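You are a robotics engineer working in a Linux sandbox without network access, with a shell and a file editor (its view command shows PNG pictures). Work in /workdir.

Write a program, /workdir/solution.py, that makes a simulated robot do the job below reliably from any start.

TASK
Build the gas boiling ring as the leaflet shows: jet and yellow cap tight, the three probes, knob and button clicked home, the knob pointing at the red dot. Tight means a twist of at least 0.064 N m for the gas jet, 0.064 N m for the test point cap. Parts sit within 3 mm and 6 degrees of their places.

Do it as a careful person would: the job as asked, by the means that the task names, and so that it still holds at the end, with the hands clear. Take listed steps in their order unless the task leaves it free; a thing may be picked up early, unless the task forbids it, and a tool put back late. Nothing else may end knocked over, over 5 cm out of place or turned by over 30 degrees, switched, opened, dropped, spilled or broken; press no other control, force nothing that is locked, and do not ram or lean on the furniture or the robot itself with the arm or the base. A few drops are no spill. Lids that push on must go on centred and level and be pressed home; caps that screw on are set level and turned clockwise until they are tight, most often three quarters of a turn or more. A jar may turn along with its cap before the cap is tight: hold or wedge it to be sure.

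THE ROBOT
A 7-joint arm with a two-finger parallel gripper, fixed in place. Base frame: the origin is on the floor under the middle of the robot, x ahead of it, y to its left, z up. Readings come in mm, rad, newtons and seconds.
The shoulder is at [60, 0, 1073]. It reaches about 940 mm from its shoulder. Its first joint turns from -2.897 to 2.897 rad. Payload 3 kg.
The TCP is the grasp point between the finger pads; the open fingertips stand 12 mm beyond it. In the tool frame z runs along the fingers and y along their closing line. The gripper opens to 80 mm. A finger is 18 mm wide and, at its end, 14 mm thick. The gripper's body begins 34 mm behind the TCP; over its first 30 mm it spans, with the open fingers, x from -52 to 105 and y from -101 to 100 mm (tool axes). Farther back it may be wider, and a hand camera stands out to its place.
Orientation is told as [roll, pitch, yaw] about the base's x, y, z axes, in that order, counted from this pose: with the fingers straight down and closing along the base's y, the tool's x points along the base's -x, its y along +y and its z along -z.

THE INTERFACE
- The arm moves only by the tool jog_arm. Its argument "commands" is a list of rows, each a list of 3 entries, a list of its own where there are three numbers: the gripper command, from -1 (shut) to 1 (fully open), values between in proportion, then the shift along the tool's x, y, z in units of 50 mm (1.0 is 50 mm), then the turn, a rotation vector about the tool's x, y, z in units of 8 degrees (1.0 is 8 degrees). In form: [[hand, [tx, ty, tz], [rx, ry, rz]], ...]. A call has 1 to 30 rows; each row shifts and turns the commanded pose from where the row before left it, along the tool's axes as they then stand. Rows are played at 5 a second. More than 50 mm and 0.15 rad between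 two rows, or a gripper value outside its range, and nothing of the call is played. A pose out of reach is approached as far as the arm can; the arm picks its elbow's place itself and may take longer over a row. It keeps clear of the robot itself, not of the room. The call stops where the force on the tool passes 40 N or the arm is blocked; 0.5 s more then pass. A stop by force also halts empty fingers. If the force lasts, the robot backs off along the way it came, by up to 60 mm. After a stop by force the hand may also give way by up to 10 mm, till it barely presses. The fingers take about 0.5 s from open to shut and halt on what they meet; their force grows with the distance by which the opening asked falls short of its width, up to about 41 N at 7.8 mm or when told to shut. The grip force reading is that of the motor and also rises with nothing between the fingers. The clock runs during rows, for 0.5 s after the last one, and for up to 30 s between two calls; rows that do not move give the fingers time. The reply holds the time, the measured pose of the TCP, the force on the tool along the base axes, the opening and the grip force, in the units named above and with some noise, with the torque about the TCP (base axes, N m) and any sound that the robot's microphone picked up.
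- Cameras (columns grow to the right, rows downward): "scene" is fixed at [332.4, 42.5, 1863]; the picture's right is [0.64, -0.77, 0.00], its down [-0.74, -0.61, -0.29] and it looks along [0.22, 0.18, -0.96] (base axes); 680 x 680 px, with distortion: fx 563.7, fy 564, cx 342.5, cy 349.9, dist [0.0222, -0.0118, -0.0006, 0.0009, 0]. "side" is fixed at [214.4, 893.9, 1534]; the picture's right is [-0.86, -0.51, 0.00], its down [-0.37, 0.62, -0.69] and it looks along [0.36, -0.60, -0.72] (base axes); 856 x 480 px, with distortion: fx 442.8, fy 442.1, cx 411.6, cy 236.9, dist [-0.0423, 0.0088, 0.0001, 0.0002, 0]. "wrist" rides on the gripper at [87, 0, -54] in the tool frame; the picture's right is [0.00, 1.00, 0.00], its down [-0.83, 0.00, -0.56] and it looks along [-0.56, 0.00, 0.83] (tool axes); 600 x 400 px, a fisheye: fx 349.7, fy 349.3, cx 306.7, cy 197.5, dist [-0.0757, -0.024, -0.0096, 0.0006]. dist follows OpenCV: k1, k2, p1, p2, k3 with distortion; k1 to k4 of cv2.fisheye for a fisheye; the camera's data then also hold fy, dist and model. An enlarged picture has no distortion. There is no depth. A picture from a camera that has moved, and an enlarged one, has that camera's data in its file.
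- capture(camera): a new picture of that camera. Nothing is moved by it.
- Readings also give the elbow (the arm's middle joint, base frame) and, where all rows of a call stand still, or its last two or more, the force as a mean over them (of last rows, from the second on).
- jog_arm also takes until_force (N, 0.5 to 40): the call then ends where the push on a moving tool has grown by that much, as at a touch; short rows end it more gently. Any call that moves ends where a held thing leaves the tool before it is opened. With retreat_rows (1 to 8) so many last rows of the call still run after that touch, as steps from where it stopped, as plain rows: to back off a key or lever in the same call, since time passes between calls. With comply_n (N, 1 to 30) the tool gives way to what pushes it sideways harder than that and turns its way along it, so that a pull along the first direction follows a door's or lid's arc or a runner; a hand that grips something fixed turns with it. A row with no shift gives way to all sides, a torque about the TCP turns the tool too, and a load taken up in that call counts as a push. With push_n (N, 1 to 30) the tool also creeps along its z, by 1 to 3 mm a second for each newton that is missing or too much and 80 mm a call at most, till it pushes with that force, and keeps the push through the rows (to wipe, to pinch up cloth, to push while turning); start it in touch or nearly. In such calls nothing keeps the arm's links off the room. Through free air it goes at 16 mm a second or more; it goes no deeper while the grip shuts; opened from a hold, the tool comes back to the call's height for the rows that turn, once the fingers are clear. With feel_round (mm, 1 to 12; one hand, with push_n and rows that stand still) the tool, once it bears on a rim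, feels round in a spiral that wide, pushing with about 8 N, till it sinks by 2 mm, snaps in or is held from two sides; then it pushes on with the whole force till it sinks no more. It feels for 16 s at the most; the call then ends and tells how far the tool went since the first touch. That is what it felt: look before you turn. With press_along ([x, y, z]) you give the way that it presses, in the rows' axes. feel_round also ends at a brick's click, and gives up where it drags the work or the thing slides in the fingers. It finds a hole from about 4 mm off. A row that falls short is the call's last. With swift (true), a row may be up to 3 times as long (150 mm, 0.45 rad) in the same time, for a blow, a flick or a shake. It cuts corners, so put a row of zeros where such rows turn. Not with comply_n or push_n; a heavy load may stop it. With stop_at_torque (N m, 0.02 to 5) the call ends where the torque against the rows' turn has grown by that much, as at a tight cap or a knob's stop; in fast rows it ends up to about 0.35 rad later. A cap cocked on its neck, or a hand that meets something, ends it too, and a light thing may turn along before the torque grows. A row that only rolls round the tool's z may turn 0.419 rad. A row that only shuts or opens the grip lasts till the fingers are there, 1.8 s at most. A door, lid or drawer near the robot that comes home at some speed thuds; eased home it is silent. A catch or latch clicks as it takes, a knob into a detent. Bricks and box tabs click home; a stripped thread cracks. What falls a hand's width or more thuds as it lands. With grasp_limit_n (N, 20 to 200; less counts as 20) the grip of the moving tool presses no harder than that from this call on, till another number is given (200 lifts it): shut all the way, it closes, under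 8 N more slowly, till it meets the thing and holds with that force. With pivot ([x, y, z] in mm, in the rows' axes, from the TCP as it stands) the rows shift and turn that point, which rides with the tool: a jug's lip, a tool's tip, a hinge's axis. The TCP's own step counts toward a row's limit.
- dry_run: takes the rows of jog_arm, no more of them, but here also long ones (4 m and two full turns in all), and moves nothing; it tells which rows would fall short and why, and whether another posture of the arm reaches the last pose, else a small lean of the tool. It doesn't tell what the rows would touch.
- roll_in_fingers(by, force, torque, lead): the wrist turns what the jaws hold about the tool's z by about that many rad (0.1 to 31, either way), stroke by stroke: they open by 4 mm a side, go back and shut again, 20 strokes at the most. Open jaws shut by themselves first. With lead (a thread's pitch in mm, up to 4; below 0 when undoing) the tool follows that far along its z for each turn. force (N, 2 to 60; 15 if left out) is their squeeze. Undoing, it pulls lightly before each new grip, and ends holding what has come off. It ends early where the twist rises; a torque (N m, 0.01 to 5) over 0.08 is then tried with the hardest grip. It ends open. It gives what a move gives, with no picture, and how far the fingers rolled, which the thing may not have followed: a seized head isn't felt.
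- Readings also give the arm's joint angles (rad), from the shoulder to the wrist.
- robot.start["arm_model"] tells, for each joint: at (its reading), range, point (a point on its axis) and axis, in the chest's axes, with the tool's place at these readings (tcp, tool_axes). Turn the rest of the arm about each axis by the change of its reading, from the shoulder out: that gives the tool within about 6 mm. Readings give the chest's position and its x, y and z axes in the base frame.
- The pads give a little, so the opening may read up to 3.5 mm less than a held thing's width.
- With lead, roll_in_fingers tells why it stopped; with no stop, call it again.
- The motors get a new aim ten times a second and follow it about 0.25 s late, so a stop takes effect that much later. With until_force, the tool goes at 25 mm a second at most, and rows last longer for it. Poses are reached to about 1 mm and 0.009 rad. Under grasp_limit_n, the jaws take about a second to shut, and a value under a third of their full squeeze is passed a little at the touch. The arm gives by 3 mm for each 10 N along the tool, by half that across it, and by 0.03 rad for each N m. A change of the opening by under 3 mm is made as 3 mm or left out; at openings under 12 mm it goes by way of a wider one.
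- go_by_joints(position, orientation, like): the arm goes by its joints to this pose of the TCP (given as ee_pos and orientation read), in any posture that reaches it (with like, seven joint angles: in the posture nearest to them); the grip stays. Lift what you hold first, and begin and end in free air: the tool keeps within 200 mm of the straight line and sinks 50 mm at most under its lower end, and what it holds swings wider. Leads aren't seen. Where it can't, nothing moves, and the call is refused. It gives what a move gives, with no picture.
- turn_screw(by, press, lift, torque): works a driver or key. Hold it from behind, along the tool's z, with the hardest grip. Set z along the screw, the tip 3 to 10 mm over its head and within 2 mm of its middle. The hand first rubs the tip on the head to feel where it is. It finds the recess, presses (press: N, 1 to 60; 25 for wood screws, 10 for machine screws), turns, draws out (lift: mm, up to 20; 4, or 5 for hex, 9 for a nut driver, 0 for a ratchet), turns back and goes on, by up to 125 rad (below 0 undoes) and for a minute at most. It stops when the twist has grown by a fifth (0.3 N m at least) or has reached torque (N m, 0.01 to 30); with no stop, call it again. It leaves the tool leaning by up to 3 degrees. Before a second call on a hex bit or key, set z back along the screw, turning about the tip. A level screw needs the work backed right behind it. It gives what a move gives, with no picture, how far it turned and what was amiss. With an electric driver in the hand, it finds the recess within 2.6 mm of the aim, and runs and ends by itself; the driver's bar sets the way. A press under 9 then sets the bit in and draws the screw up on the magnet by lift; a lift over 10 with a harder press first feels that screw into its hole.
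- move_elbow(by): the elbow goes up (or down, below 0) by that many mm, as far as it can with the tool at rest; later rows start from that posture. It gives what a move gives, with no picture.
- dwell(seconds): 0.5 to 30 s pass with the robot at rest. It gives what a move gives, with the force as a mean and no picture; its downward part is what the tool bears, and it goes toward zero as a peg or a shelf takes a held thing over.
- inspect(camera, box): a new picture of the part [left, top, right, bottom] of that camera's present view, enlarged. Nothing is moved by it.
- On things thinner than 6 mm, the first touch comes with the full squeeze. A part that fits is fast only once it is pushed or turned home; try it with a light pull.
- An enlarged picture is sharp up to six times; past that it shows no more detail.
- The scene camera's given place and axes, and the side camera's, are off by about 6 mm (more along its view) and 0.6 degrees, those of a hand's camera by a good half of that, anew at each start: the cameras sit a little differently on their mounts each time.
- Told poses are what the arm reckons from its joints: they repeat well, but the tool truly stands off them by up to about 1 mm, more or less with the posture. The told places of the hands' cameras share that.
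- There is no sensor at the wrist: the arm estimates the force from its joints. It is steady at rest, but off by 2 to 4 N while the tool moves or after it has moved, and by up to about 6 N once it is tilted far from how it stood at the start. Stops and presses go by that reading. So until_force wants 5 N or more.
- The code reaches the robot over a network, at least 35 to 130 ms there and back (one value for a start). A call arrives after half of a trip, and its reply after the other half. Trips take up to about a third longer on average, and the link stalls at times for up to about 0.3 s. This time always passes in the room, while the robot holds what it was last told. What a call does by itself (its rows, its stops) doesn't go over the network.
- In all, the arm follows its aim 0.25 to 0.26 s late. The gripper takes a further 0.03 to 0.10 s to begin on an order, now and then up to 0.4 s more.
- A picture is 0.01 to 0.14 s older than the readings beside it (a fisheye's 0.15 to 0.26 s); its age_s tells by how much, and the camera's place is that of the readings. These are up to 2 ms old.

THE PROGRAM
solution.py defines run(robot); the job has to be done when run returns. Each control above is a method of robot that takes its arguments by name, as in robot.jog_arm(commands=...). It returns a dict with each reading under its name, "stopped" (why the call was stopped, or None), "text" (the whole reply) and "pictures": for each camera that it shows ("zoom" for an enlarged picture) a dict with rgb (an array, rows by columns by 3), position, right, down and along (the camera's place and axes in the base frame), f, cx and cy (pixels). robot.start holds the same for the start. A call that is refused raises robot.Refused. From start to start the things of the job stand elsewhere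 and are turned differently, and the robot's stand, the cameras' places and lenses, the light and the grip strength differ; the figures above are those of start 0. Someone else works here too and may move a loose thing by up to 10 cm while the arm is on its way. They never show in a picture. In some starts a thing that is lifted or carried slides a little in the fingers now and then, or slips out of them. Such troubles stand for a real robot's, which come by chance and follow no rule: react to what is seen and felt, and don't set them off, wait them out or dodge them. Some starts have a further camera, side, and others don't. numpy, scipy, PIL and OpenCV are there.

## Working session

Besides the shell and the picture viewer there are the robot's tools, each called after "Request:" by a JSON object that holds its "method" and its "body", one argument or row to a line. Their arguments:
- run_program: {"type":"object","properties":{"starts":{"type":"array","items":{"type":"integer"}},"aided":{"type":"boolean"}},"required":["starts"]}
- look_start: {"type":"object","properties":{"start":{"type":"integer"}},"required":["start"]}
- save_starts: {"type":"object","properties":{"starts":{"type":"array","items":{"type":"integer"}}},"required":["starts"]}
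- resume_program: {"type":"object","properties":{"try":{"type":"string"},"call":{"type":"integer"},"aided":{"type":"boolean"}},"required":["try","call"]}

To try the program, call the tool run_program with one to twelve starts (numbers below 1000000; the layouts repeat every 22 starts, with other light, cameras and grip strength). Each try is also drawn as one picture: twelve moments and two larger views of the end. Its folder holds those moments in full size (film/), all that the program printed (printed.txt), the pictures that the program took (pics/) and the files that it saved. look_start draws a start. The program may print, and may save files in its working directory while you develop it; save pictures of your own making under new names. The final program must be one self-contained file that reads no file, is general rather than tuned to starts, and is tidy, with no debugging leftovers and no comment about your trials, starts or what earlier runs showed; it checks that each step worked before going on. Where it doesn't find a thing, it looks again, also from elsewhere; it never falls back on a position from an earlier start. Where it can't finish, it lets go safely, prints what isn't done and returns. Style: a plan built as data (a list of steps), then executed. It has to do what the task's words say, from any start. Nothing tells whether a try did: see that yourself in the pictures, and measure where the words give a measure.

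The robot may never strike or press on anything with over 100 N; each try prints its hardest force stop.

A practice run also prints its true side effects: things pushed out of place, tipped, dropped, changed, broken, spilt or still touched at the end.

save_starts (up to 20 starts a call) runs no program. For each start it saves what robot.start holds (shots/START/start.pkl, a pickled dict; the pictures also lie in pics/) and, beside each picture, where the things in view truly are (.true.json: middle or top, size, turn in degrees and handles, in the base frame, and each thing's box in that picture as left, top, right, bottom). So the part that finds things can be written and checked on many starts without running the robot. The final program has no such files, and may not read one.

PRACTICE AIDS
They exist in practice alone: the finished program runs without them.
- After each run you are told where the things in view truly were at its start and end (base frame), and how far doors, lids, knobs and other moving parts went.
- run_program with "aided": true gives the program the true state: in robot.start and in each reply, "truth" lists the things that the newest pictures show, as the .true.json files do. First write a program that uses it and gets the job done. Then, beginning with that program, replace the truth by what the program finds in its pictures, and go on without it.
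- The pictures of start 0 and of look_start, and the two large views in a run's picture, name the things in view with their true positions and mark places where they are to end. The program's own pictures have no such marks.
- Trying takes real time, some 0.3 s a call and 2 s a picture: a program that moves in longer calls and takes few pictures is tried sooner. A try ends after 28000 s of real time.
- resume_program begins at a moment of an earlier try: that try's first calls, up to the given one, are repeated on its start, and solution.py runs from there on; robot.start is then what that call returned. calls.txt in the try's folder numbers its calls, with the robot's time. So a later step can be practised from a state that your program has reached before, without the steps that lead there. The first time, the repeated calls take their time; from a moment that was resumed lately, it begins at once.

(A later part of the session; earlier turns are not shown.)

```bash
cd /workdir; ps aux | grep routes | head; cat /tmp/r2.out | tail -20; grep -c . /tmp/r2.log; grep -E "FAIL|LOOP|STUCK" /tmp/r2.log | cut -c1-200 | head -30; wc -l src/*.py
```

```text
agent    14382  0.0  0.0   4320  2664 ?        S    16:38   0:00 grep routes
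140
124 knob bezel FAIL the hand has no room to  [  65. -175.  -28.] 88 5s 
155 igniter FAIL the hand has no room to  [ 15. -25.   6.] 90 13s 
191 igniter FAIL the hand has no room to  [16. 22.  6.] 90 9s 
   222 src/a_geom.py
   163 src/b_fit.py
    51 src/c_shapes.py
   135 src/d_arm.py
    81 src/e_relief.py
    48 src/f_eyes.py
   207 src/g_parts.py
   238 src/h_find.py
   273 src/i_bench.py
   287 src/j_hand.py
   206 src/k_scout.py
   410 src/l_job.py
  2321 total
```

```bash
cd /workdir; cat src/l_job.py
```

```text
# ---------------------------------------------------------------- the job

@dataclass(eq=False)
class Step:
    """A part, its seat in the base's frame, how far over the seat it first meets the base, what makes it fast,
    and whether the work so far is looked over after it."""
    name: str
    kind: Kind
    seat: np.ndarray
    mouth: float
    fix: str
    review: bool = False


PLAN = [
    Step('gas jet', JET, spot(0, 0, 12.1), 8.7, 'screw'),
    Step('test point cap', YELLOW_CAP, spot(*TEST_POINT, 4.8), 9, 'screw'),
    Step('igniter', IGNITER, spot(*PROBE_SEATS['left']), 12, 'click'),
    Step('thermocouple', THERMOCOUPLE, spot(*PROBE_SEATS['front']), 12, 'click'),
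    Step('pilot burner', PILOT, spot(*PROBE_SEATS['right']), 12, 'click'),
    Step('spill ring', SPILL_RING, spot(0, 0), 7.9, 'lay'),
    Step('burner body', BODY, spot(0, 0), 12.1, 'lay'),
    Step('flame ring', FLAME_RING, spot(0, 0, 37), 7, 'lay'),
    Step('burner cap', BURNER_CAP, spot(0, 0, 50.3), 5.7, 'lay', review=True),
    *[Step(f'pan rest {number}', PAN_REST, corner, 25.9, 'lay') for number, corner in enumerate(CORNERS, 1)],
    Step('knob bezel', BEZEL, spot(*SPINDLE), 8.5, 'lay'),
    Step('gas knob', KNOB, spot(*SPINDLE, 8.5), 9.3, 'click'),
    Step('spark button', BUTTON, spot(*STEM, 3.8), 7.9, 'click'),
]
ATTEMPTS, TWIST, PITCH, THREAD = 16, 0.125, 1.25, 3.7
TROUBLES = (Hitch, ArithmeticError, LookupError, ValueError, cv2.error)


class Fitter:
    """Carries out the steps of a plan."""

    def __init__(self, robot, plan):
        self.arm, self.bench = Arm(robot), Bench()
        self.hand = Hand(self.arm, self.bench)
        self.scout = Scout(self.hand, [step.kind for step in plan])
        self.plan, self.shunned = plan, []

    def prepare(self):
        """Finds the base and the parts; tells whether there is a base to build on."""
        scout = self.scout
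        for stage in (scout.find_site, scout.stock):
            for _ in range(3):
                try:
                    stage()
                    break
                except TROUBLES as trouble:
                    print(f'looking round: {trouble}')
            else:
                return False
        return True

    def left(self):
        return [step for step in self.plan if step not in self.bench.fitted]

    def seated(self, step):
        """The step's part as it is to sit."""
        return Part(step.kind, self.bench.base @ step.seat)

    def loosen(self, step, at):
        """Counts a fitted part as loose again."""
        del self.bench.fitted[step]
        self.bench.loose.append(Part(step.kind, self.bench.base @ at, 1.0))

    def goals(self, step):
        """The poses in which the part may be left on its seat."""
        turns = TURNS[:1] if step.kind.order == 1 else TURNS
        return raised(self.bench.base @ step.seat @ turns, THREAD * (step.fix == 'screw'))

    def pick(self, part, view, goals, anyhow=False):
        """Takes the part with a hold that suits one of the goals; tells whether there is such a hold."""
        arm, hand = self.arm, self.hand
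        tool, opening, views = None, None, [view]
        for _ in range(4):
            grip = hand.plan_grip(part, goals, self.shunned, tool, anyhow)
            if np.isinf(grip.cost):
                return False
            if grip.hold.opening == opening and alike(grip.tool, tool):
                break
            tool, opening = grip.tool, grip.hold.opening
            hand.approach(raised(tool @ pose(-45 * Z), 10))
            arm.set_jaws(opening)
            view = self.scout.eyes.zoom(part.middle, 22 + 0.6 * part.kind.mesh.size)
            if not self.scout.refine(part, [*views, view], 8):
                view = self.scout.examine(part, views)
            if not view:
                raise Hitch(f'the {part.kind.name} is no longer where it was seen')
            views.append(view)
        self.shunned.append(grip.tool)
        hand.approach(grip.tool)
        gap = hand.lower(grip.tool)
        if gap > 3:
            if len(self.shunned) > 2:
                hand.nudge(part, self.shunned)
            raise Hitch(f'the fingers met something {gap:.0f} mm over the {part.kind.name}')
        hand.grasp(part, grip.hold)
        hand.rise(8)
        return True

    def set_down(self, goals, look=True):
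        """Leaves the held part at one of the poses."""
        hand = self.hand
        goal = hand.plan_placing(goals)
        hand.approach(raised(goal, 25) @ inverse(hand.held.pose))
        if look and goal[2, 2] > 0.9:
            self.scout.gauge()
        tool = raised(goal, -2) @ inverse(hand.held.pose)
        hand.approach(tool)
        if hand.lower(tool) > 12 and look:
            raise Hitch(f'the {hand.held.kind.name} met something over the bench')
        self.let_go()

    def put_aside(self):
        """Leaves the held part in its holder or at a free place, turned as it lay before or else as it hangs now."""
        hand, kind, relief = self.hand, self.hand.held.kind, self.bench.relief()
        places = self.bench.free_places(relief, kind.mesh.size / 2 + 10, self.arm.shoulder)
        choices = [[resting(kind, turn @ pose(turn=lie[:3, :3]), place, relief) for place in places for turn in TURNS]
                   for lie in (hand.origin, hand.carried)]
        choices.insert(0 if kind.holder and hand.origin[2, 2] > 0.9 else 2, [hand.origin])
        for goals in filter(None, choices):
            with contextlib.suppress(Hitch):
                return self.set_down(np.array(goals), look=False)
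            if not hand.held or hand.has_lost_it():
                break
        raise Hitch(f'the {kind.name} was not put aside')

    def regauge(self):
        """Measures the held part afresh, over a free place where nothing else is seen behind it."""
        arm, hand = self.arm, self.hand
        for place in self.bench.free_places(self.bench.relief(), 20, arm.shoulder)[:1]:
            turn = heading(place - arm.shoulder) - heading(hand.carried[:3, 3] - arm.shoulder)
            hand.approach(pose(place + 20 * Z, turn * Z) @ pose(turn=hand.carried[:3, :3]) @ inverse(hand.held.pose))
        self.scout.gauge(doubt=0.02)

    def choose(self, step, parts):
        """Of like parts: one that stands in the step's seat, else a fallen one that can be taken, else the nearest."""
        seat = self.seated(step).pose

        def rank(part):
            upright = part.pose[2, 2] > 0.95
            urgency = 0 if apart(part.pose, seat) < 30 else 2 if upright else 1 if self.hand.can_take(part) else 3
            return urgency, apart(part.pose, self.bench.base)
        return min(parts, key=rank) if len(parts) > 1 else parts[0]

    def stands(self, part):
        """Steps that leave a pan rest for a while in a free holder, or turned aside in a free socket."""
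        bench, kind = self.bench, part.kind
        seats = [(step.seat @ spin(Z, angle), step.mouth) for step in self.left() if step.kind is kind for angle in circle(4)[1:]]
        seats += [(inverse(bench.base) @ T @ spin(Z, angle), mesh.corners[:, 2].max())
                  for mesh, T in bench.holders if mesh is kind.holder for angle in circle(4)]
        return [Step(kind.name, kind, seat, mouth, 'lay') for seat, mouth in seats
                if kind is PAN_REST and all(apart(other.pose, bench.base @ seat) > 30 for other in bench.loose if other is not part)]

    def best_stand(self, part, crowded):
        """The stand that suits the part on its way to a seat, far from a part that it crowds; or None."""
        hand, found = self.hand, [(np.inf, None)]
        seats = np.vstack([self.goals(step) for step in self.left() if step.kind is part.kind])
        for stand in self.stands(part):
            there = self.seated(stand)
            cost = hand.plan_grip(part, self.goals(stand), self.shunned).cost
            if np.isfinite(cost):
                cost += hand.plan_grip(there, seats, gone=[part]).cost
                found.append((cost + (20 * ramp(apart(there.pose, crowded.pose), 380, 150) if crowded else 0), stand))
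        return min(found, key=lambda pair: pair[0])[1]

    def make_room(self, part):
        """Gives a part that has to go before the hand has room at this one; else nudges it, else doubts the map."""
        bench, hand = self.bench, self.hand
        fitted = {Part(step.kind, bench.base @ at, 1.0): step for step, at in bench.fitted.items() if step.kind is PAN_REST}
        near = sorted((other for other in [*bench.loose, *fitted] if other is not part),
                      key=lambda other: np.linalg.norm(other.middle - part.middle))[:8]
        for test in (hand.can_take, hand.can_nudge):
            if test(part, *near):
                count = next(count for count in range(len(near) + 1) if test(part, *near[:count]))
                if not count:
                    hand.nudge(part, self.shunned)
                    raise Hitch(f'the {part.kind.name} lay too tight to be taken')
                other = near[count - 1]
                if other in fitted:
                    self.loosen(fitted[other], bench.fitted[fitted[other]])
                return other
        for width in (2, 2, 4, 8, 16):
            bench.bare_round(part, width)
            if hand.can_take(part, *near):
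                return None
        raise Hitch(f'the hand has no room to take the {part.kind.name}')

    def blocker(self, step):
        """The topmost of the later steps' parts that lie over the step's seat, if there is one."""
        bench, seated = self.bench, self.seated(step)
        for other in self.plan[self.plan.index(step):]:
            if other in bench.fitted and other.fix == 'lay' and self.seated(other).overlaps(seated, 0.1):
                self.loosen(other, bench.fitted[other])
        parts = [part for part in bench.loose if part.kind is not step.kind and part.overlaps(seated, 0.1)]
        return max(parts, key=lambda part: part.middle[2], default=None)

    def fetch(self, step):
        """Takes the step's part or one that is in its way, with halts where no one hold will do.

        Gives the step whose seat it is to go to."""
        hand, in_way, crowded = self.hand, None, None
        for _ in range(8):
            in_way = in_way or self.blocker(step)
            if in_way:
                part, view = self.scout.locate(in_way.kind, functools.partial(min, key=lambda part: apart(part.pose, in_way.pose)))
            else:
                part, view = self.scout.locate(step.kind, functools.partial(self.choose, step))
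            aim = next(other for other in [step, *self.left()] if other.kind is part.kind)
            due = not in_way or step.kind.holder and part.kind.holder is step.kind.holder and part.pose[2, 3] < self.bench.base[2, 3] - 20
            started = aim.fix == 'screw' and apart(part.pose, self.seated(aim).pose) < aim.mouth - 2
            if due and (started or self.pick(part, view, self.goals(aim))):
                return aim
            if not hand.can_take(part):
                in_way, crowded = self.make_room(part), part
                continue
            stand = self.best_stand(part, crowded)
            if stand and self.pick(part, view, self.goals(stand)):
                return stand
            halts = hand.plan_halt(part, np.vstack([self.goals(other) for other in [aim, *self.stands(part)]]))
            if self.pick(part, view, halts, anyhow=True):
                self.set_down(halts)
                in_way = crowded = None
        raise Hitch(f'no hold takes the {step.kind.name} to its seat')

    def offer(self, step):
        """Brings the held part onto its seat as far as it goes freely."""
        arm, hand, bench = self.arm, self.hand, self.bench
        goal = hand.plan_placing(self.goals(step), self.shunned)
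        self.shunned.append(goal @ inverse(hand.held.pose))
        arm.heard.clear()
        goal = pose(step.seat[:3, 3], (inverse(bench.base) @ goal)[:3, :3])

        def tool(height):
            return raised(bench.base @ goal, height) @ inverse(hand.held.pose)

        def take_aim():
            view = self.scout.gauge()
            if step.seat[2, 3] > -PLATE / 2:
                self.scout.follow_base(view)

        hand.approach(tool(step.mouth + 25))
        take_aim()
        hand.approach(tool(step.mouth + 15))
        if hand.lower(tool(step.mouth + 5)) > 3:
            raise Hitch(f'the {step.name} met something over its seat')
        take_aim()
        height = hand.lower(tool(-2)) - 2
        if step.kind.holder and height > step.mouth - 7:
            hand.press(8, feel_round=8 if step.kind is PAN_REST else 5)
            if (arm.tool - tool(0))[2, 3] < height - 1.5:
                hand.straighten(bench.base @ goal)
            height = hand.lower(tool(-2)) - 2
        elif step.mouth + 3 > height > (THREAD + 0.7 if step.fix == 'screw' else step.mouth - 2.5):
            hand.press(8, feel_round=4)
            height = (arm.tool - tool(0))[2, 3]
        if step.fix == 'lay' and step.mouth - 1.5 > height > 2.5:
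            height = hand.lower(tool(-2) if step.kind.holder else raised(arm.tool, -height - 2), 2.5 * TOUCH) - 2
        if height > (2.5 if step.fix == 'lay' else step.mouth - 2.5):
            raise Hitch(f'the {step.name} stays {height:.1f} mm over its seat')

    def let_go(self):
        self.bench.loose.append(self.hand.release())
        self.hand.back_off()

    def part_of(self, step):
        """The loose part that is nearest to the step's seat, of those that suit it."""
        seat = self.seated(step).pose
        return min((part for part in self.bench.loose if part.kind is step.kind), key=lambda part: apart(part.pose, seat))

    def lay(self, step):
        self.let_go()

    def click(self, step):
        """Presses the part home; if it doesn't click, lets it settle and presses again, harder."""
        arm, hand = self.arm, self.hand
        for attempt in range(3):
            if attempt:
                arm.set_jaws(hand.width + 9)
                arm.set_jaws(0)
            hand.press(30, harder=attempt > 0)
            if arm.heard:
                return self.let_go()
        raise Hitch(f'the {step.name} does not click')

    def screw(self, step):
        """Takes the part from straight above, and turns it till a second try finds it as tight as the first."""
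        arm, hand = self.arm, self.hand
        if hand.held:
            self.let_go()
        part, seat = self.part_of(step), self.seated(step).pose
        tools = raised(seat @ TURNS, (part.pose - seat)[2, 3] + 15) @ DOWN
        tool = tools[np.argmin(arm.posture(tools).strain + np.abs(arm.posture(tools).roll + 1.5))]
        hand.approach(raised(tool, 40))
        arm.set_jaws(28)
        self.scout.follow_base(self.scout.eyes.zoom(part.middle, 60))
        tool = shifted(tool, (self.seated(step).pose - seat)[:3, 3])
        hand.approach(tool)
        hand.lower(tool)
        stops = 0
        for _ in range(5):
            text = arm.call('roll_in_fingers', by=25, force=20, torque=TWIST, lead=PITCH)['text']
            if 'hold nothing' in text:
                raise Hitch(f'the {step.name} is not on its thread')
            stops = stops + 1 if 'rose to the torque' in text or 'turns too hard' in text else 0
            if stops == 2:
                return
        raise Hitch(f'the {step.name} does not get tight')

    def confirm(self, step):
        """Looks whether the part sits in its place."""
        bench, scout, part = self.bench, self.scout, self.part_of(step)
        self.hand.rise(60)
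        view = scout.eyes.zoom(part.middle, 55 + 0.4 * step.kind.mesh.size)
        scout.follow_base(view)
        seated, at = scout.verify(step, view)
        if not seated:
            part.pose = bench.base @ at
            raise Hitch(f'the {step.name} does not sit right')
        bench.loose.remove(part)
        bench.fitted[step] = at

    def review(self):
        """Looks and tells whether the parts that lie on the base, and have none on them, are all still in their places."""
        bench, scout, view, count = self.bench, self.scout, None, len(self.bench.fitted)
        for index, step in reversed(list(enumerate(self.plan))):
            above = bench.loose + [self.seated(other) for other in self.plan[index + 1:] if other in bench.fitted]
            if step in bench.fitted and step.fix == 'lay' and not any(self.seated(step).overlaps(part, 0.6) for part in above):
                if view is None:
                    view = scout.look(apply(bench.base, (0, -15, 30)), 280, 175, 0.2)
                    scout.follow_base(view)
                seated, at = scout.verify(step, view)
                if not seated:
                    print(f'{step.name}: it has left its place')
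                    self.loosen(step, at)
        return len(bench.fitted) == count

    def recover(self):
        """Brings the hand clear after a hitch, and notes where a lost part may have fallen."""
        hand = self.hand
        if hand.held and hand.has_lost_it():
            part = hand.release()
            seats = [raised(self.seated(step).pose, step.mouth / 3) for step in self.left()
                     if step.kind is part.kind and part.overlaps(self.seated(step))]
            guess = seats[0] if seats else resting(part.kind, np.eye(4), part.middle, self.bench.ground)
            self.bench.loose.append(Part(part.kind, guess))
        elif not hand.held:
            self.arm.set_jaws(self.arm.opening + 9)
        hand.rise(20)

    def perform(self, step):
        """Works at the step till it is done or an earlier one turns out to be undone; tells whether to go on."""
        hand, aim, offers, upset = self.hand, step, 0, False
        self.shunned = []
        for _ in range(ATTEMPTS):
            try:
                if upset:
                    self.recover()
                if hand.held and (not offers or offers >= (6 if hand.held.kind.holder else 3)):
                    self.put_aside()
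                if upset and not hand.held and not self.review() or step in self.bench.fitted:
                    return True
                if hand.held and offers % 2:
                    self.regauge()
                if not hand.held:
                    offers = 0
                    aim = self.fetch(step)
                if hand.held:
                    offers += 1
                    self.offer(aim)
                getattr(self, aim.fix)(aim)
                if aim in self.plan:
                    self.confirm(aim)
                if aim is step:
                    if step.review or not self.left():
                        self.review()
                    return True
                upset = False
            except TROUBLES as trouble:
                print(f'{step.name}: {trouble}')
                upset = True
        return False

    def withdraw(self):
        """Puts down what is still in the fingers, and lifts the hand clear."""
        hand = self.hand
        for _ in range(3):
            try:
                self.recover()
                if hand.held:
                    self.put_aside()
                return hand.rise(80)
            except TROUBLES as trouble:
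                print(f'withdrawing: {trouble}')


def run(robot):
    fitter = Fitter(robot, PLAN)
    if fitter.prepare():
        for _ in range(3 * len(PLAN)):
            if not fitter.left() or not fitter.perform(fitter.left()[0]):
                break
        fitter.withdraw()
    left = ', '.join(step.name for step in fitter.left())
    print(f'Not done: {left}' if left else 'The boiling ring is built.')
```

```bash
cd /workdir; cat src/j_hand.py src/g_parts.py
```

```text
# ---------------------------------------------------------------- moving the hand over the bench

HEADROOM, TOUCH, EMPTY = 10.0, 7.0, 4.0
LINE_OF_SIGHT = np.array([-0.56, 0, 0.83])
TURNS = np.array([spin(Z, angle) for angle in circle(24)])


def arch(heights):
    """The lowest line that bends only downward and passes over all the heights."""
    marks, top = np.arange(len(heights)), heights.copy()
    for first, last in itertools.combinations(marks, 2):
        top = np.maximum(top, np.interp(marks, [first, last], heights[[first, last]], -np.inf, -np.inf))
    return top


def alike(tools, other):
    return np.all(np.abs(tools - other)[..., :3, :] < [0.35, 0.35, 0.35, 7], axis=(-2, -1))


@dataclass
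class Grip:
    cost: float
    hold: Hold = None
    tool: np.ndarray = None


def best_grip(batches, entries, exits):
    """The best hold that takes a part from its place to a goal; its cost is infinite where there is none."""
    best = Grip(np.inf)
    for batch in batches:
        if batch[0].cost < best.cost and batch[0].entry is not None:
            batch = tuple(itertools.compress(batch, entries(batch)[1] < best.cost))
        if batch and batch[0].cost < best.cost and np.isfinite(exits(batch)).any():
            tools, costs = entries(batch)
            costs = costs + exits(batch)
            if costs.min() < best.cost:
                best = Grip(costs.min(), batch[np.argmin(costs)], tools[np.argmin(costs)])
    return best


def lies_for(part, grip):
    """Ways to turn a part that is let go tilted: so that it drops onto its foot or its side, or else as the grip lifts it."""
    kind, righting = part.kind, rotvec(swing(part.pose[:3, 2], Z))
    if kind.holder and part.pose[2, 2] > 0.9:
        return [spin(Y, angle) for angle in (1.2, -1.2, 0.8, -0.8) if kind is not PAN_REST]
    lies = [pose(turn=righting - share * kind.tipping * unit(righting)) @ part.pose for share in (0.4, 0.7, 0.88)
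            if not kind.holder and np.linalg.norm(righting) > kind.tipping]
    return lies + ([grip.tool @ inverse(grip.hold.at)] if grip.hold else [])


class Hand:
    """Moves the gripper, and the part in it, clear of what stands on the bench."""

    def __init__(self, arm, bench):
        self.arm, self.bench = arm, bench
        self.held, self.width, self.origin = None, 0.0, None

    @property
    def carried(self):
        """The held part's pose in the room."""
        return self.arm.tool @ self.held.pose

    def safe_heights(self, tools):
        relief = self.bench.relief()
        room = np.minimum(relief.hand_room(tools, self.arm.opening, 12), relief.arm_room(self.arm.posture(tools), 12))
        if self.held:
            room = np.minimum(room, relief.room(apply(tools @ self.held.pose, self.held.kind.mesh.cloud(4.0)), 12))
        return tools[:, 2, 3] + HEADROOM - room

    def rise(self, height=0.0):
        """Lifts the tool straight up by so much, or more till it is clear of its neighbours."""
        tool = self.arm.tool
        height = max(height, self.safe_heights(tool[None])[0] - tool[2, 3])
        if height > 2:
            self.arm.move(raised(tool, height), step=12 if self.held else 25)

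    def approach(self, target):
        """Goes to the target, or as low over it as is safe from the side."""
        arm = self.arm
        self.rise()
        if arm.wound:
            arm.unwind()
        way = arm.between(arm.tool, target, 10 if self.held else 13, 0.042)
        heights = self.safe_heights(way)
        heights[1:-1] = ndimage.maximum_filter1d(heights, 3)[1:-1]
        heights[[0, -1]] = np.maximum(heights, way[:, 2, 3])[[0, -1]]
        way[:, 2, 3] = arch(heights)
        arm.move(*way[:0:-3][::-1])
        arm.lift_elbow()
        if apart(arm.tool, way[-1]) > 1.5:
            arm.move(way[-1])

    def lower(self, target, force=TOUCH):
        """Sinks straight to the target, or till something resists; gives how far over it the tool stays."""
        arm = self.arm
        gap = (arm.tool - target)[2, 3]
        miss = inverse(arm.tool) @ raised(target, gap)
        if np.linalg.norm(miss[:3, 3]) > 6 or np.linalg.norm(rotvec(miss)) > 0.1:
            raise Hitch('the arm does not reach the place')
        for height, step in ((max(gap - 2, 0), 2.0), (12.0, 5.0), (4.0, 2.0), (0.0, 2.0)):
            if (height < gap - 1 or not height) and arm.follow([raised(target, height)], step, until_force=force):
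                break
        return (arm.tool - target)[2, 3]

    def press(self, force, harder=False, **options):
        """Presses straight down till something clicks or the time is up, and takes the load off again."""
        arm = self.arm
        down = (arm.tool[:3, :3].T @ -Z).tolist()
        for _ in range(1 if options else 2):
            if not arm.heard:
                arm.call('jog_arm', commands=arm.still(12), push_n=force, press_along=down, **options)
        if harder and not arm.heard:
            arm.follow([raised(arm.tool, -2)], 0.5, until_force=6)
        if arm.reading['force'][2] > 12:
            arm.move(raised(arm.tool, 0.02 * arm.reading['force'][2]))

    def straighten(self, seat):
        """Leans the held part, whose foot has found the seat's mouth, till it stands right over the seat."""
        carried = self.carried
        foot, grip = np.r_[seat[:2, 3], carried[2, 3]], apply(carried, inverse(self.held.pose)[2, 3] * Z)
        tool = pose(foot) @ swing(grip - foot, Z) @ pose(-foot) @ self.arm.tool
        self.arm.move(tool)
        self.held.pose = inverse(tool) @ pose(foot, carried[:3, :3])

    def grasp(self, part, hold):
        """Shuts on the part, and checks that it is between the fingers."""
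        self.arm.set_jaws(0)
        least = part.kind.least if hold.entry is None else EMPTY
        if self.arm.opening < least:
            self.bench.missed.append(part.middle)
        if not least <= self.arm.opening < hold.width + 3.5:
            raise Hitch(f'the fingers shut on {self.arm.opening:.1f} mm, not on the {part.kind.name}')
        self.bench.loose.remove(part)
        self.bench.note_holder(part)
        self.held = Part(part.kind, inverse(self.arm.tool) @ part.pose if hold.entry is None else inverse(hold.at))
        self.origin, self.width = part.pose, self.arm.opening

    def release(self):
        """Opens a little; gives the part as it is left."""
        part = Part(self.held.kind, self.carried, 1.0)
        self.held = None
        self.arm.set_jaws(self.width + 9)
        return part

    def back_off(self):
        """Draws the fingers back along their own line if they stand under something."""
        if self.bench.relief().hand_room(self.arm.tool[None], self.arm.opening, 0)[0] < -8:
            self.arm.move(self.arm.tool @ pose(-36 * Z), step=9)

    def nudge(self, part, shunned):
        """Pushes the part to where there is more room for the hand, if there is a way to; shuns that push from then on."""
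        arm = self.arm
        nudges = sorted(self.plan_nudges(part), key=lambda nudge: nudge[0] + sum(3 * alike(nudge[1], other) for other in shunned))
        for _, start, stroke, shift in nudges[:1]:
            shunned.append(start)
            self.rise(20)
            arm.set_jaws(0)
            self.approach(start)
            start = raised(start, max(self.lower(raised(start, -6)) - 5.2, -0.5))
            arm.move(start)
            arm.follow([shifted(start, stroke)], 2.0, until_force=2 * TOUCH)
            part.pose = shifted(part.pose, shift)
            self.rise(20)
            arm.set_jaws(50)

    def has_lost_it(self):
        return self.arm.opening < min(self.held.kind.least, EMPTY)

    def costs(self, relief, tools, width, opening):
        """How poor each tool pose is for holding something of that width; infinite where the hand has no room."""
        shape, tools = tools.shape[:-2], tools.reshape(-1, 4, 4)
        costs = np.where((tools[:, 2, 2] < -0.3) & (np.abs(tools[:, 2, 1]) < 0.5), 4 * tools[:, 2, 1] ** 2, np.inf)

        def barred(room):
            return np.where(room < 0.7, np.inf, 0)

        def of_arm(tools):
            posture = self.arm.posture(tools)
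            return 2 * posture.strain + barred(relief.arm_room(posture, 2))

        def of_hand(tools):
            swept = np.vstack([fingers(gap).cloud(3.0) for gap in range(round(width), round(opening), 24)])
            room = np.minimum(relief.hand_room(tools, opening, 2), relief.room(apply(tools, swept), 0))
            wide = relief.hand_room(tools, opening, 6, 2)
            return barred(room) + 0.5 * ramp(room, 3, 0.7) + ramp(room - wide, 0, 4) * ramp(wide, 3, 0)

        for stage in (lambda tools: barred(relief.hand_room(tools, opening, 2, 20)), of_arm, of_hand):
            left = np.isfinite(costs)
            if left.any():
                costs[left] += stage(tools[left])
        return costs.reshape(shape)

    def entries(self, relief, part, shunned=(), near=None):
        """A function that gives, for a batch of holds, the best tool pose to take the part with each, and its cost."""
        @functools.cache
        def judge(batch):
            tools = np.array([hold.tools(part) for hold in batch])
            costs = self.costs(relief, tools, batch[0].width, batch[0].opening) + [[hold.cost] for hold in batch]
            costs += sum(2 * alike(tools, other) for other in shunned)
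            for index in np.flatnonzero(np.isfinite(costs[:, 0])) if batch[0].entry is not None else ():
                turned = tools[index, 0] @ inverse(batch[index].at)
                costs[index] += 8 * ramp(relief.room(apply(turned, part.kind.mesh.cloud(4.0)), 0), -3, -20)
            if near is not None:
                costs += np.linalg.norm((tools - near)[..., :3, :3], axis=(-2, -1))
            return tools[np.arange(len(batch)), costs.argmin(axis=1)], costs.min(axis=1)
        return judge

    def exits(self, relief, goals):
        """A function that tells how poor each hold of a batch is for setting a part down at the best of the goals."""
        @functools.cache
        def judge(batch):
            tools = np.array([goals @ hold.at for hold in batch])
            grazing = ramp(tools[..., 2, :3] @ LINE_OF_SIGHT, -0.5, -0.15)
            return (self.costs(relief, tools, batch[0].width, batch[0].width + 9) + 2 * grazing).min(axis=1, initial=np.inf)
        return judge

    def plan_grip(self, part, goals, shunned=(), near=None, anyhow=False, gone=()):
        relief = self.bench.relief(part, *gone)
        return best_grip(part.batches(anyhow), self.entries(relief, part, shunned, near), self.exits(relief, goals))

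    def can_take(self, part, *gone):
        """Whether the hand has room for any hold on the part, were those other parts gone."""
        entries = self.entries(self.bench.relief(part, *gone), part)
        return any(np.isfinite(entries(batch)[1]).any() for batch in part.batches(anyhow=True))

    def can_nudge(self, part, *gone):
        return any(self.plan_nudges(part, *gone))

    def plan_nudges(self, part, *gone):
        """The pushes with shut fingers after which the part can be taken: cost, first tool pose, stroke, part's shift."""
        relief, batches, alone = self.bench.relief(part, *gone), part.batches(anyhow=True), Relief(0)
        alone.add(part.kind.mesh, part.pose)
        cloud = apply(part.pose, part.kind.mesh.cloud(3.0))
        turns = STANCES[::5] @ pose(-12 * Z)
        for angle, far in itertools.product(circle(4 if part.kind.holder else 8), (10, 20, 30)):
            way = level(heading(part.pose[:, 2]) + angle)
            gaps = cloud[:, 2] - relief.under(cloud + np.arange(0, far + 1, 2)[:, None, None] * way, 0)
            jams = np.sum(gaps < -2, axis=1)
            if jams[-1] > 2 or jams.max() > 2 + jams[0] * (part.pose[2, 2] < 0.9) or gaps[-1].min() > MAT + 2:
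                continue
            behind = (cloud - part.middle)[np.abs((cloud - part.middle) @ np.cross(way, Z)) < 14] @ way
            starts = shifted(turns, part.middle + (behind.min() - 17) * way)
            starts[:, 2, 3] += 1.2 - relief.room(apply(starts, FINGERTIPS), 2)
            met = np.array([alone.room(apply(starts, FINGERTIPS) + step * way, 0) < -1.5 for step in range(0, 36, 2)])
            strokes = (2 * met.argmax(axis=0) + far)[:, None] * way
            costs = np.where(met.argmax(axis=0) > 0, self.costs(relief, starts, 0, 1) + 0.1 * met.argmax(axis=0), np.inf)
            for share in (0.3, 0.7, 1):
                costs[relief.hand_room(np.array(list(map(shifted, starts, share * strokes))), 0, 2, 2) < 0.7] = np.inf
            best, pushed = np.argmin(costs), Part(part.kind, shifted(part.pose, far * way))
            if np.isfinite(costs[best]):
                after = best_grip(batches, self.entries(relief, pushed), lambda batch: 0).cost
                if np.isfinite(after):
                    yield costs[best] + after + far / 20, starts[best], strokes[best], far * way

    def plan_halt(self, part, goals):
        """Poses in which the part can be set down, to be taken again for one of the goals or for a further halt."""
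        relief, kind = self.bench.relief(part), part.kind
        here, onward = self.entries(relief, part), self.exits(relief, goals)
        batches = [batch for batch in part.batches(anyhow=True) if np.isfinite(here(batch)[1]).any()]
        places = self.bench.free_places(relief, kind.mesh.size / 2 + 10, self.arm.shoulder)
        standing = [resting(kind, np.eye(4), place, relief) for place in places if not kind.holder]
        lying = [resting(kind, spin(Z, yaw) @ fall, place, relief)
                 for place in places for fall in kind.falls if -0.9 < fall[2, 2] < 0.5 for yaw in circle(8)]
        to_stand = self.exits(relief, np.reshape([T @ TURNS[::2] for T in standing[:3]], (-1, 4, 4)))
        for halts, exits in ((standing, onward), (lying, onward), (lying, to_stand)):
            costs = [best_grip(Part(kind, T).batches(), self.entries(relief, Part(kind, T)), exits).cost for T in halts]
            for cost, T in sorted(zip(costs, halts), key=lambda pair: pair[0])[:16]:
                poses = T @ (kind.spins if halts is lying else TURNS)
                if np.isfinite(cost) and np.isfinite(best_grip(batches, here, self.exits(relief, poses)).cost):
                    return poses
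        for lie, lift, place in itertools.product(lies_for(part, best_grip(batches, here, lambda batch: 0)), (0, 8), places[:4]):
            poses = raised(np.array([resting(kind, turn @ pose(turn=lie[:3, :3]), place, relief) for turn in TURNS[::2]]), lift)
            if np.isfinite(best_grip(batches, here, self.exits(relief, poses)).cost):
                return poses
        raise Hitch(f'no hold takes the {kind.name} to its seat')

    def plan_placing(self, goals, shunned=()):
        """The goal at which the hand has the best place, holding the part as it does."""
        tools = goals @ inverse(self.held.pose)
        for relief, lift in itertools.product((self.bench.relief(), self.bench.relief(self.held)), (0, 1.5, 3)):
            costs = self.costs(relief, raised(tools, lift), self.width + 1.2, self.width + 10)
            if np.isfinite(costs.min()):
                costs += sum(2 * alike(tools, other) for other in shunned)
                return goals[np.argmin(costs + 0.1 * np.abs(self.arm.posture(tools).roll + 0.785))]
        raise Hitch(f'the hand has no room to set the {self.held.kind.name} down')


# ---------------------------------------------------------------- the parts and the ways to hold them

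STANCES = np.array([spin(Z, yaw) @ spin(Y, lean) @ spin(X, cant) @ DOWN for yaw in circle(24)
                    for lean in np.radians([0, -15, 15, -25, 25, -35, 35, -45, 45]) for cant in (0, -0.25, 0.25, -0.48, 0.48)])


@dataclass(eq=False)
class Hold:
    """The tool's pose in a part's frame, the part's width there, how poor a hold it is, and how much wider the jaws open.

    A makeshift hold has an entry of its own: the fingers come down askew, and turn the part as they shut."""
    at: np.ndarray
    width: float
    cost: float
    gap: float = 16
    entry: np.ndarray = None

    @property
    def opening(self):
        return min(self.width + self.gap, 80)

    def tools(self, part):
        """Where the tool may go to take the part."""
        return part.pose @ (part.kind.spins @ self.at if self.entry is None else self.entry[None])

    def spares(self, mesh):
        """Whether the open hand keeps clear of the part itself."""
        x, y, z = apply(inverse(self.at), mesh.cloud(4.0)).T
        return z.min() > -32 and not np.any((np.abs(x) < 12.5) & (np.abs(y) > self.opening / 2 - 3) & (z < 13.5))


def holds(width, band, best, turns=(0,), aside=0.0, offsets=(0,), leans=(0, 15, 25, 35, 45, 55), cost=0.0,
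          above=-np.inf):
    """The holds across a band of a part's height, with the hand leaning about the jaws' closing line."""
    found = []
    line = np.linspace(*band, 41)[:, None] * Z
    for lean, offset, height in itertools.product(np.unique([leans, np.negative(leans)]), offsets,
                                                  np.arange(best - 9, best + 10, 1.5)):
        at = pose((offset, 0, height)) @ spin(Y, np.radians(lean)) @ DOWN
        x, _, z = apply(inverse(at), line).T
        touch = np.mean((np.abs(x) < 8.5) & (z > -5.5) & (z < 11)) * (band[1] - band[0])
        if touch >= 3 and apply(at, fingers(0).corners)[:, 2].min() > above:
            poor = cost + 6 / touch + (lean / 30) ** 2 + 0.02 * abs(lean) + 0.15 * abs(offset) + 0.08 * abs(height - best)
            found += [Hold(spot(0, aside, 0, turn) @ at, width, poor) for turn in turns]
    return found


def pinch(kind, turns, point, faces, within):
    """For the tool so turned in a part's frame, with a point of the part at those places within the pads: its poses
    as it comes, its poses once the part has turned one of the faces to the pads, the part's widths, and that turn."""
    cloud, closing = kind.mesh.cloud(2.5) - point, turns[:, :3, 1]
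    x, y, z = np.moveaxis(cloud[np.linalg.norm(cloud, axis=1) < 45] @ turns[:, :3, :3] + within[:, None], -1, 0)
    met = (np.abs(x) < 9.5) & (np.abs(z) < 11.7)
    low, high = np.min(y, axis=1, where=met, initial=0), np.max(y, axis=1, where=met, initial=0)
    lines = faces[np.argmax(closing @ faces.T, axis=1)]
    skews = np.arccos(np.clip(dot(lines, closing), -1, 1))
    entries, ats = turns.copy(), turns.copy()
    ats[:, :3, :3] = Rotation.from_rotvec(unit(np.cross(closing, lines)) * skews[:, None]).as_matrix() @ turns[:, :3, :3]
    for tools in (entries, ats):
        tools[:, :3, 3] = point + closing * (low + high)[:, None] / 2 - np.einsum('nij,nj->ni', tools[:, :3, :3], within)
    return entries, ats, 4 * np.ceil((high - low) / 4), skews


@functools.lru_cache(4)
def makeshift(kind, *turn):
    """Batches of holds from any side on a part that lies so turned; they serve to move it out of a tight place."""
    lie, alone, found = pose(turn=turn), Relief(-200), []
    alone.add(kind.mesh, lie)
    down = unit(STANCES[:, 2, :3] * [-1, 0, -1])
    tips = np.max(down @ fingers(0).corners.T, axis=1)
    for (point, faces), depth in itertools.product(kind.pinches, (9, 4.8, 2.5)):
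        within = down * (tips - depth)[:, None]
        entries, ats, widths, skews = pinch(kind, inverse(lie) @ STANCES, point, faces, within)
        costs = (16 + 6 * skews + 4 * (1 + STANCES[:, 2, 2]) + 8 * STANCES[:, 2, 1] ** 2 + 6 / depth
                 + 0.04 * np.linalg.norm(point - kind.mesh.middle))
        sound = (widths < 70) & (skews < np.where(widths > 44, 0.3, 1.1)) & (np.abs(within[:, 0]) < 7.6)
        for gap, width in itertools.product((14, 7), np.unique(widths[sound])):
            which = np.flatnonzero(sound & (widths == width))
            found += [Hold(ats[index], width, costs[index] + 28 / gap, gap, entries[index])
                      for index in which[alone.hand_room(lie @ entries[which], width + gap, 2, 3) > 0]]
    return batched(found, 200)


def batched(holds, size):
    """The holds in batches of one width and opening each, the best first."""
    batches = []
    for _, group in itertools.groupby(sorted(holds, key=lambda hold: (hold.width, hold.gap, hold.cost)),
                                      lambda hold: (hold.width, hold.gap)):
        group = list(group)
        batches += [tuple(group[first:first + size]) for first in range(0, len(group), size)]
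    return sorted(batches, key=lambda batch: batch[0].cost)


@dataclass(eq=False)
class Kind:
    """A sort of part: z is its axis, and its foot is at z = 0."""
    name: str
    paint: str
    mesh: Mesh
    holds: list
    falls: tuple
    order: int = 0
    holder: Mesh = None
    stub: Mesh = None
    share: float = 0.5
    prone_holds: list = ()
    pinches: list = ()

    def __post_init__(self):
        self.batches, self.prone_batches = batched(self.holds, 12), batched(self.prone_holds, 48)
        self.least = max(0.96 * min(hold.width for hold in self.holds) - 3.7, 1)
        self.twists = [spin(Z, angle / self.order) for angle in circle(3)] if self.order > 1 else [np.eye(4)]
        self.spins = np.array([spin(Z, angle) for angle in circle(self.order or 24)])
        height, foot = self.mesh.corners[:, 2].max(), self.mesh.corners[self.mesh.corners[:, 2] < 0.1, 0].max()
        self.tipping = np.arctan2(foot, self.mesh.core(200)[:, 2].mean())
        faces = np.array([level(angle) for angle in circle(48)] + [Z, -Z] * (not self.holder))
        self.pinches = self.pinches or [(share * height * Z, faces) for share in (0.15, 0.3, 0.45, 0.6, 0.8)]

    def colour(self, height):
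        """The paint to know it by at that height; white does not stand out over the base's steel."""
        return 'steel' if self.paint == 'white' and height > BENCH_HEIGHT + 50 else self.paint

    def shown(self, T):
        """What is to be seen of it on the bench, where it stands in a holder if it needs one."""
        return self.stub if self.holder and T[2, 2] > 0.9 else self.mesh

    def squared(self, T):
        """The same pose of a round part, turned about its axis so that its y lies level."""
        return T if self.order else T @ spin(Z, heading(T[2, :2]))

    @functools.cache
    def lies(self, fallen, flat=True):
        """The ways it may be turned as it rests on the bench, on its foot or otherwise."""
        if fallen:
            ways = circle(0 if flat else 6 if self.order == 1 else 2) + np.pi / 2
            tilts = [np.eye(4)] + [spin(level(way), angle) for way in ways for angle in (0.3, 0.6)]
            return [spin(Z, yaw) @ tilt @ fall for fall in self.falls for tilt in tilts
                    for yaw in circle(1 if (tilt @ fall)[2, 2] < -0.99 and not self.order else 24)]
        tilts = [np.eye(4)] + [spin(level(way), 0.3) for way in circle(0 if flat else 6)]
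        return [tilt @ spin(Z, yaw / (self.order or 1)) for tilt in tilts
                for yaw in circle(24 // self.order if self.order else 1)]


def bored(radius, height, bevel):
    return lathe([(0, 10), (4.3, 10), (4.3, 1), (5.3, 0), (radius, 0), (radius, height - bevel),
                  (radius - bevel, height), (0, height)], 24)


def probe(name, paint, tip):
    sleeve = [(6, 11.6), (6, 38), (4, 41), *tip]
    return Kind(name, paint, Mesh(lathe([(0, 0), (4.5, 0), (4.5, 11.6), *sleeve], 16)),
                holds(12, (12, 38), 33, leans=(0, 15, 30, 45)) + holds(12, (12, 38), 28, **LYING), (ON_SIDE,),
                holder=PROBE_HOLDER, stub=Mesh(lathe([(0, 11.6), *sleeve], 16)), share=0.3)


def pan_rest(foot):
    return Mesh(block((-7, 7), (-7, 7), (foot, 80.5)),
                prism([(-73.9, 72), (-7, 58.9), (-7, 80.6), (-70.8, 80.6), (-73.9, 78.7)], -6, 6, spin(X, np.pi / 2)))


def prone_holds(mesh):
    """The holds on a pan rest that lies on its side: across its post, and across the depth of its arm."""
    arm, across = pose((0, 0, 73), -np.pi / 2 * Y) @ spin(Z, np.pi / 2), (np.pi / 2, -np.pi / 2)
    flat = dict(offsets=(-9.5, -7.5, 7.5, 9.5), leans=(65, 90), cost=3.0)
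    found = holds(14, (10, 58), 38, across, **LYING) + holds(14, (0, 58), 18, across, **flat)
    found += [Hold(arm @ hold.at, hold.width, hold.cost + abs(hold.at[2, 3] - 40) / 20)
              for best in (34, 52) for hold in holds(14, (25, 72), best, BOTH_WAYS, **flat)]
    return [hold for hold in found if hold.spares(mesh)]


ON_SIDE, UPSIDE_DOWN = spin(Y, np.pi / 2), spin(Y, np.pi)
LYING = dict(offsets=(-10, -8.5, -7, -5.5, -4, 4, 5.5, 7, 8.5, 10), leans=(*range(30, 66, 5), 90), cost=1.0)
BOTH_WAYS = (0, np.pi)

YELLOW_CAP = Kind('test point cap', 'yellow', Mesh(bored(9, 15, 1)),
                  holds(18, (0, 14), 15) + holds(18, (0, 14), 12, **LYING), (ON_SIDE, UPSIDE_DOWN))
JET = Kind('gas jet', 'brass', Mesh(lathe([(0, 10), (4.3, 10), (4.3, 1), (5.3, 0), (8.5, 0), (8.5, 16), (4, 20), (0, 20)], 6)),
           holds(16, (0, 16), 14) + holds(16, (0, 16), 12, **LYING), (ON_SIDE,), 6)
IGNITER = probe('igniter', 'white', [(1, 41), (1, 53), (0, 53)])
THERMOCOUPLE = probe('thermocouple', 'copper', [(2.6, 41), (2.6, 50), (1.2, 56), (0, 56)])
PILOT = probe('pilot burner', 'blue', [(6, 47.1), (6, 50), (0, 50)])
SPILL_RING = Kind('spill ring', 'black', Mesh(lathe([(60.8, 0), (86.7, 0), (86.7, 17.6), (82, 17.6), (82, 2.8), (64.75, 2.8),
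                                                     (64.75, 6.2), (60.8, 6.2)], 48)),
                  holds(4.2, (3, 17.6), 19.5, BOTH_WAYS, aside=84.3, leans=(0, 15, 30), above=7.4), (UPSIDE_DOWN,))
BODY = Kind('burner body', 'steel', Mesh(lathe([(15.5, 0), (21, 0), (21, 26), (23, 34), (29, 34), (29, 44), (23.7, 44),
                                                (22.5, 42.8), (22.5, 36), (15.5, 36)])),
            holds(58, (34, 44), 42), (spin(Y, 1.33), UPSIDE_DOWN))
FLAME_RING = Kind('flame ring', 'brass', Mesh(lathe([(16, 0), (21, 0), (21, 7), (29, 7), (29, 19), (17, 19), (16, 18)])),
                  holds(58, (7, 19), 19.5), (UPSIDE_DOWN,))
BURNER_CAP = Kind('burner cap', 'black', Mesh(lathe([(0, 0), (15, 0), (15, 5.7), (29, 5.7), (29, 13.2), (18, 15.5), (0, 16)])),
                  holds(58, (5.7, 13.2), 16.5), (UPSIDE_DOWN,))
PAN_REST = Kind('pan rest', 'black', pan_rest(0), holds(14, (30, 80.5), 73, BOTH_WAYS),
                (spin(X, np.pi / 2), spin(X, -np.pi / 2), spin(Y, -0.82)), 1, REST_HOLDER, pan_rest(22),
                prone_holds=prone_holds(pan_rest(0)),
                pinches=[(height * Z, np.array([X, -X, Y, -Y])) for height in range(5, 78, 12)]
                + [(73 * Z - along * X, np.array([Z, -Z, Y, -Y])) for along in range(20, 70, 12)])
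BEZEL = Kind('knob bezel', 'red', Mesh(lathe([(12.5, 0), (28, 0), (28, 6), (26, 8), (12.5, 8)])),
             holds(56, (0, 6), 12.8), (UPSIDE_DOWN,))
KNOB = Kind('gas knob', 'black', Mesh(bored(20, 13, 2), block((-5, 5), (-18.6, 18.6), (13, 28.2)),
                                      block((-1.6, 1.6), (3.9, 17.1), (28, 28.3))),
            holds(10, (13, 28.2), 26, (np.pi / 2, -np.pi / 2), above=14)
            + holds(40, (0, 11), 14, circle(12), leans=(0, 20), cost=1.5),
            (spin(Y, 2.25), spin(Y, -2.25), UPSIDE_DOWN), 1)
BUTTON = Kind('spark button', 'red', Mesh(bored(9, 16, 2)),
              holds(18, (0, 14), 15) + holds(18, (0, 14), 12, **LYING), (ON_SIDE, UPSIDE_DOWN))
```

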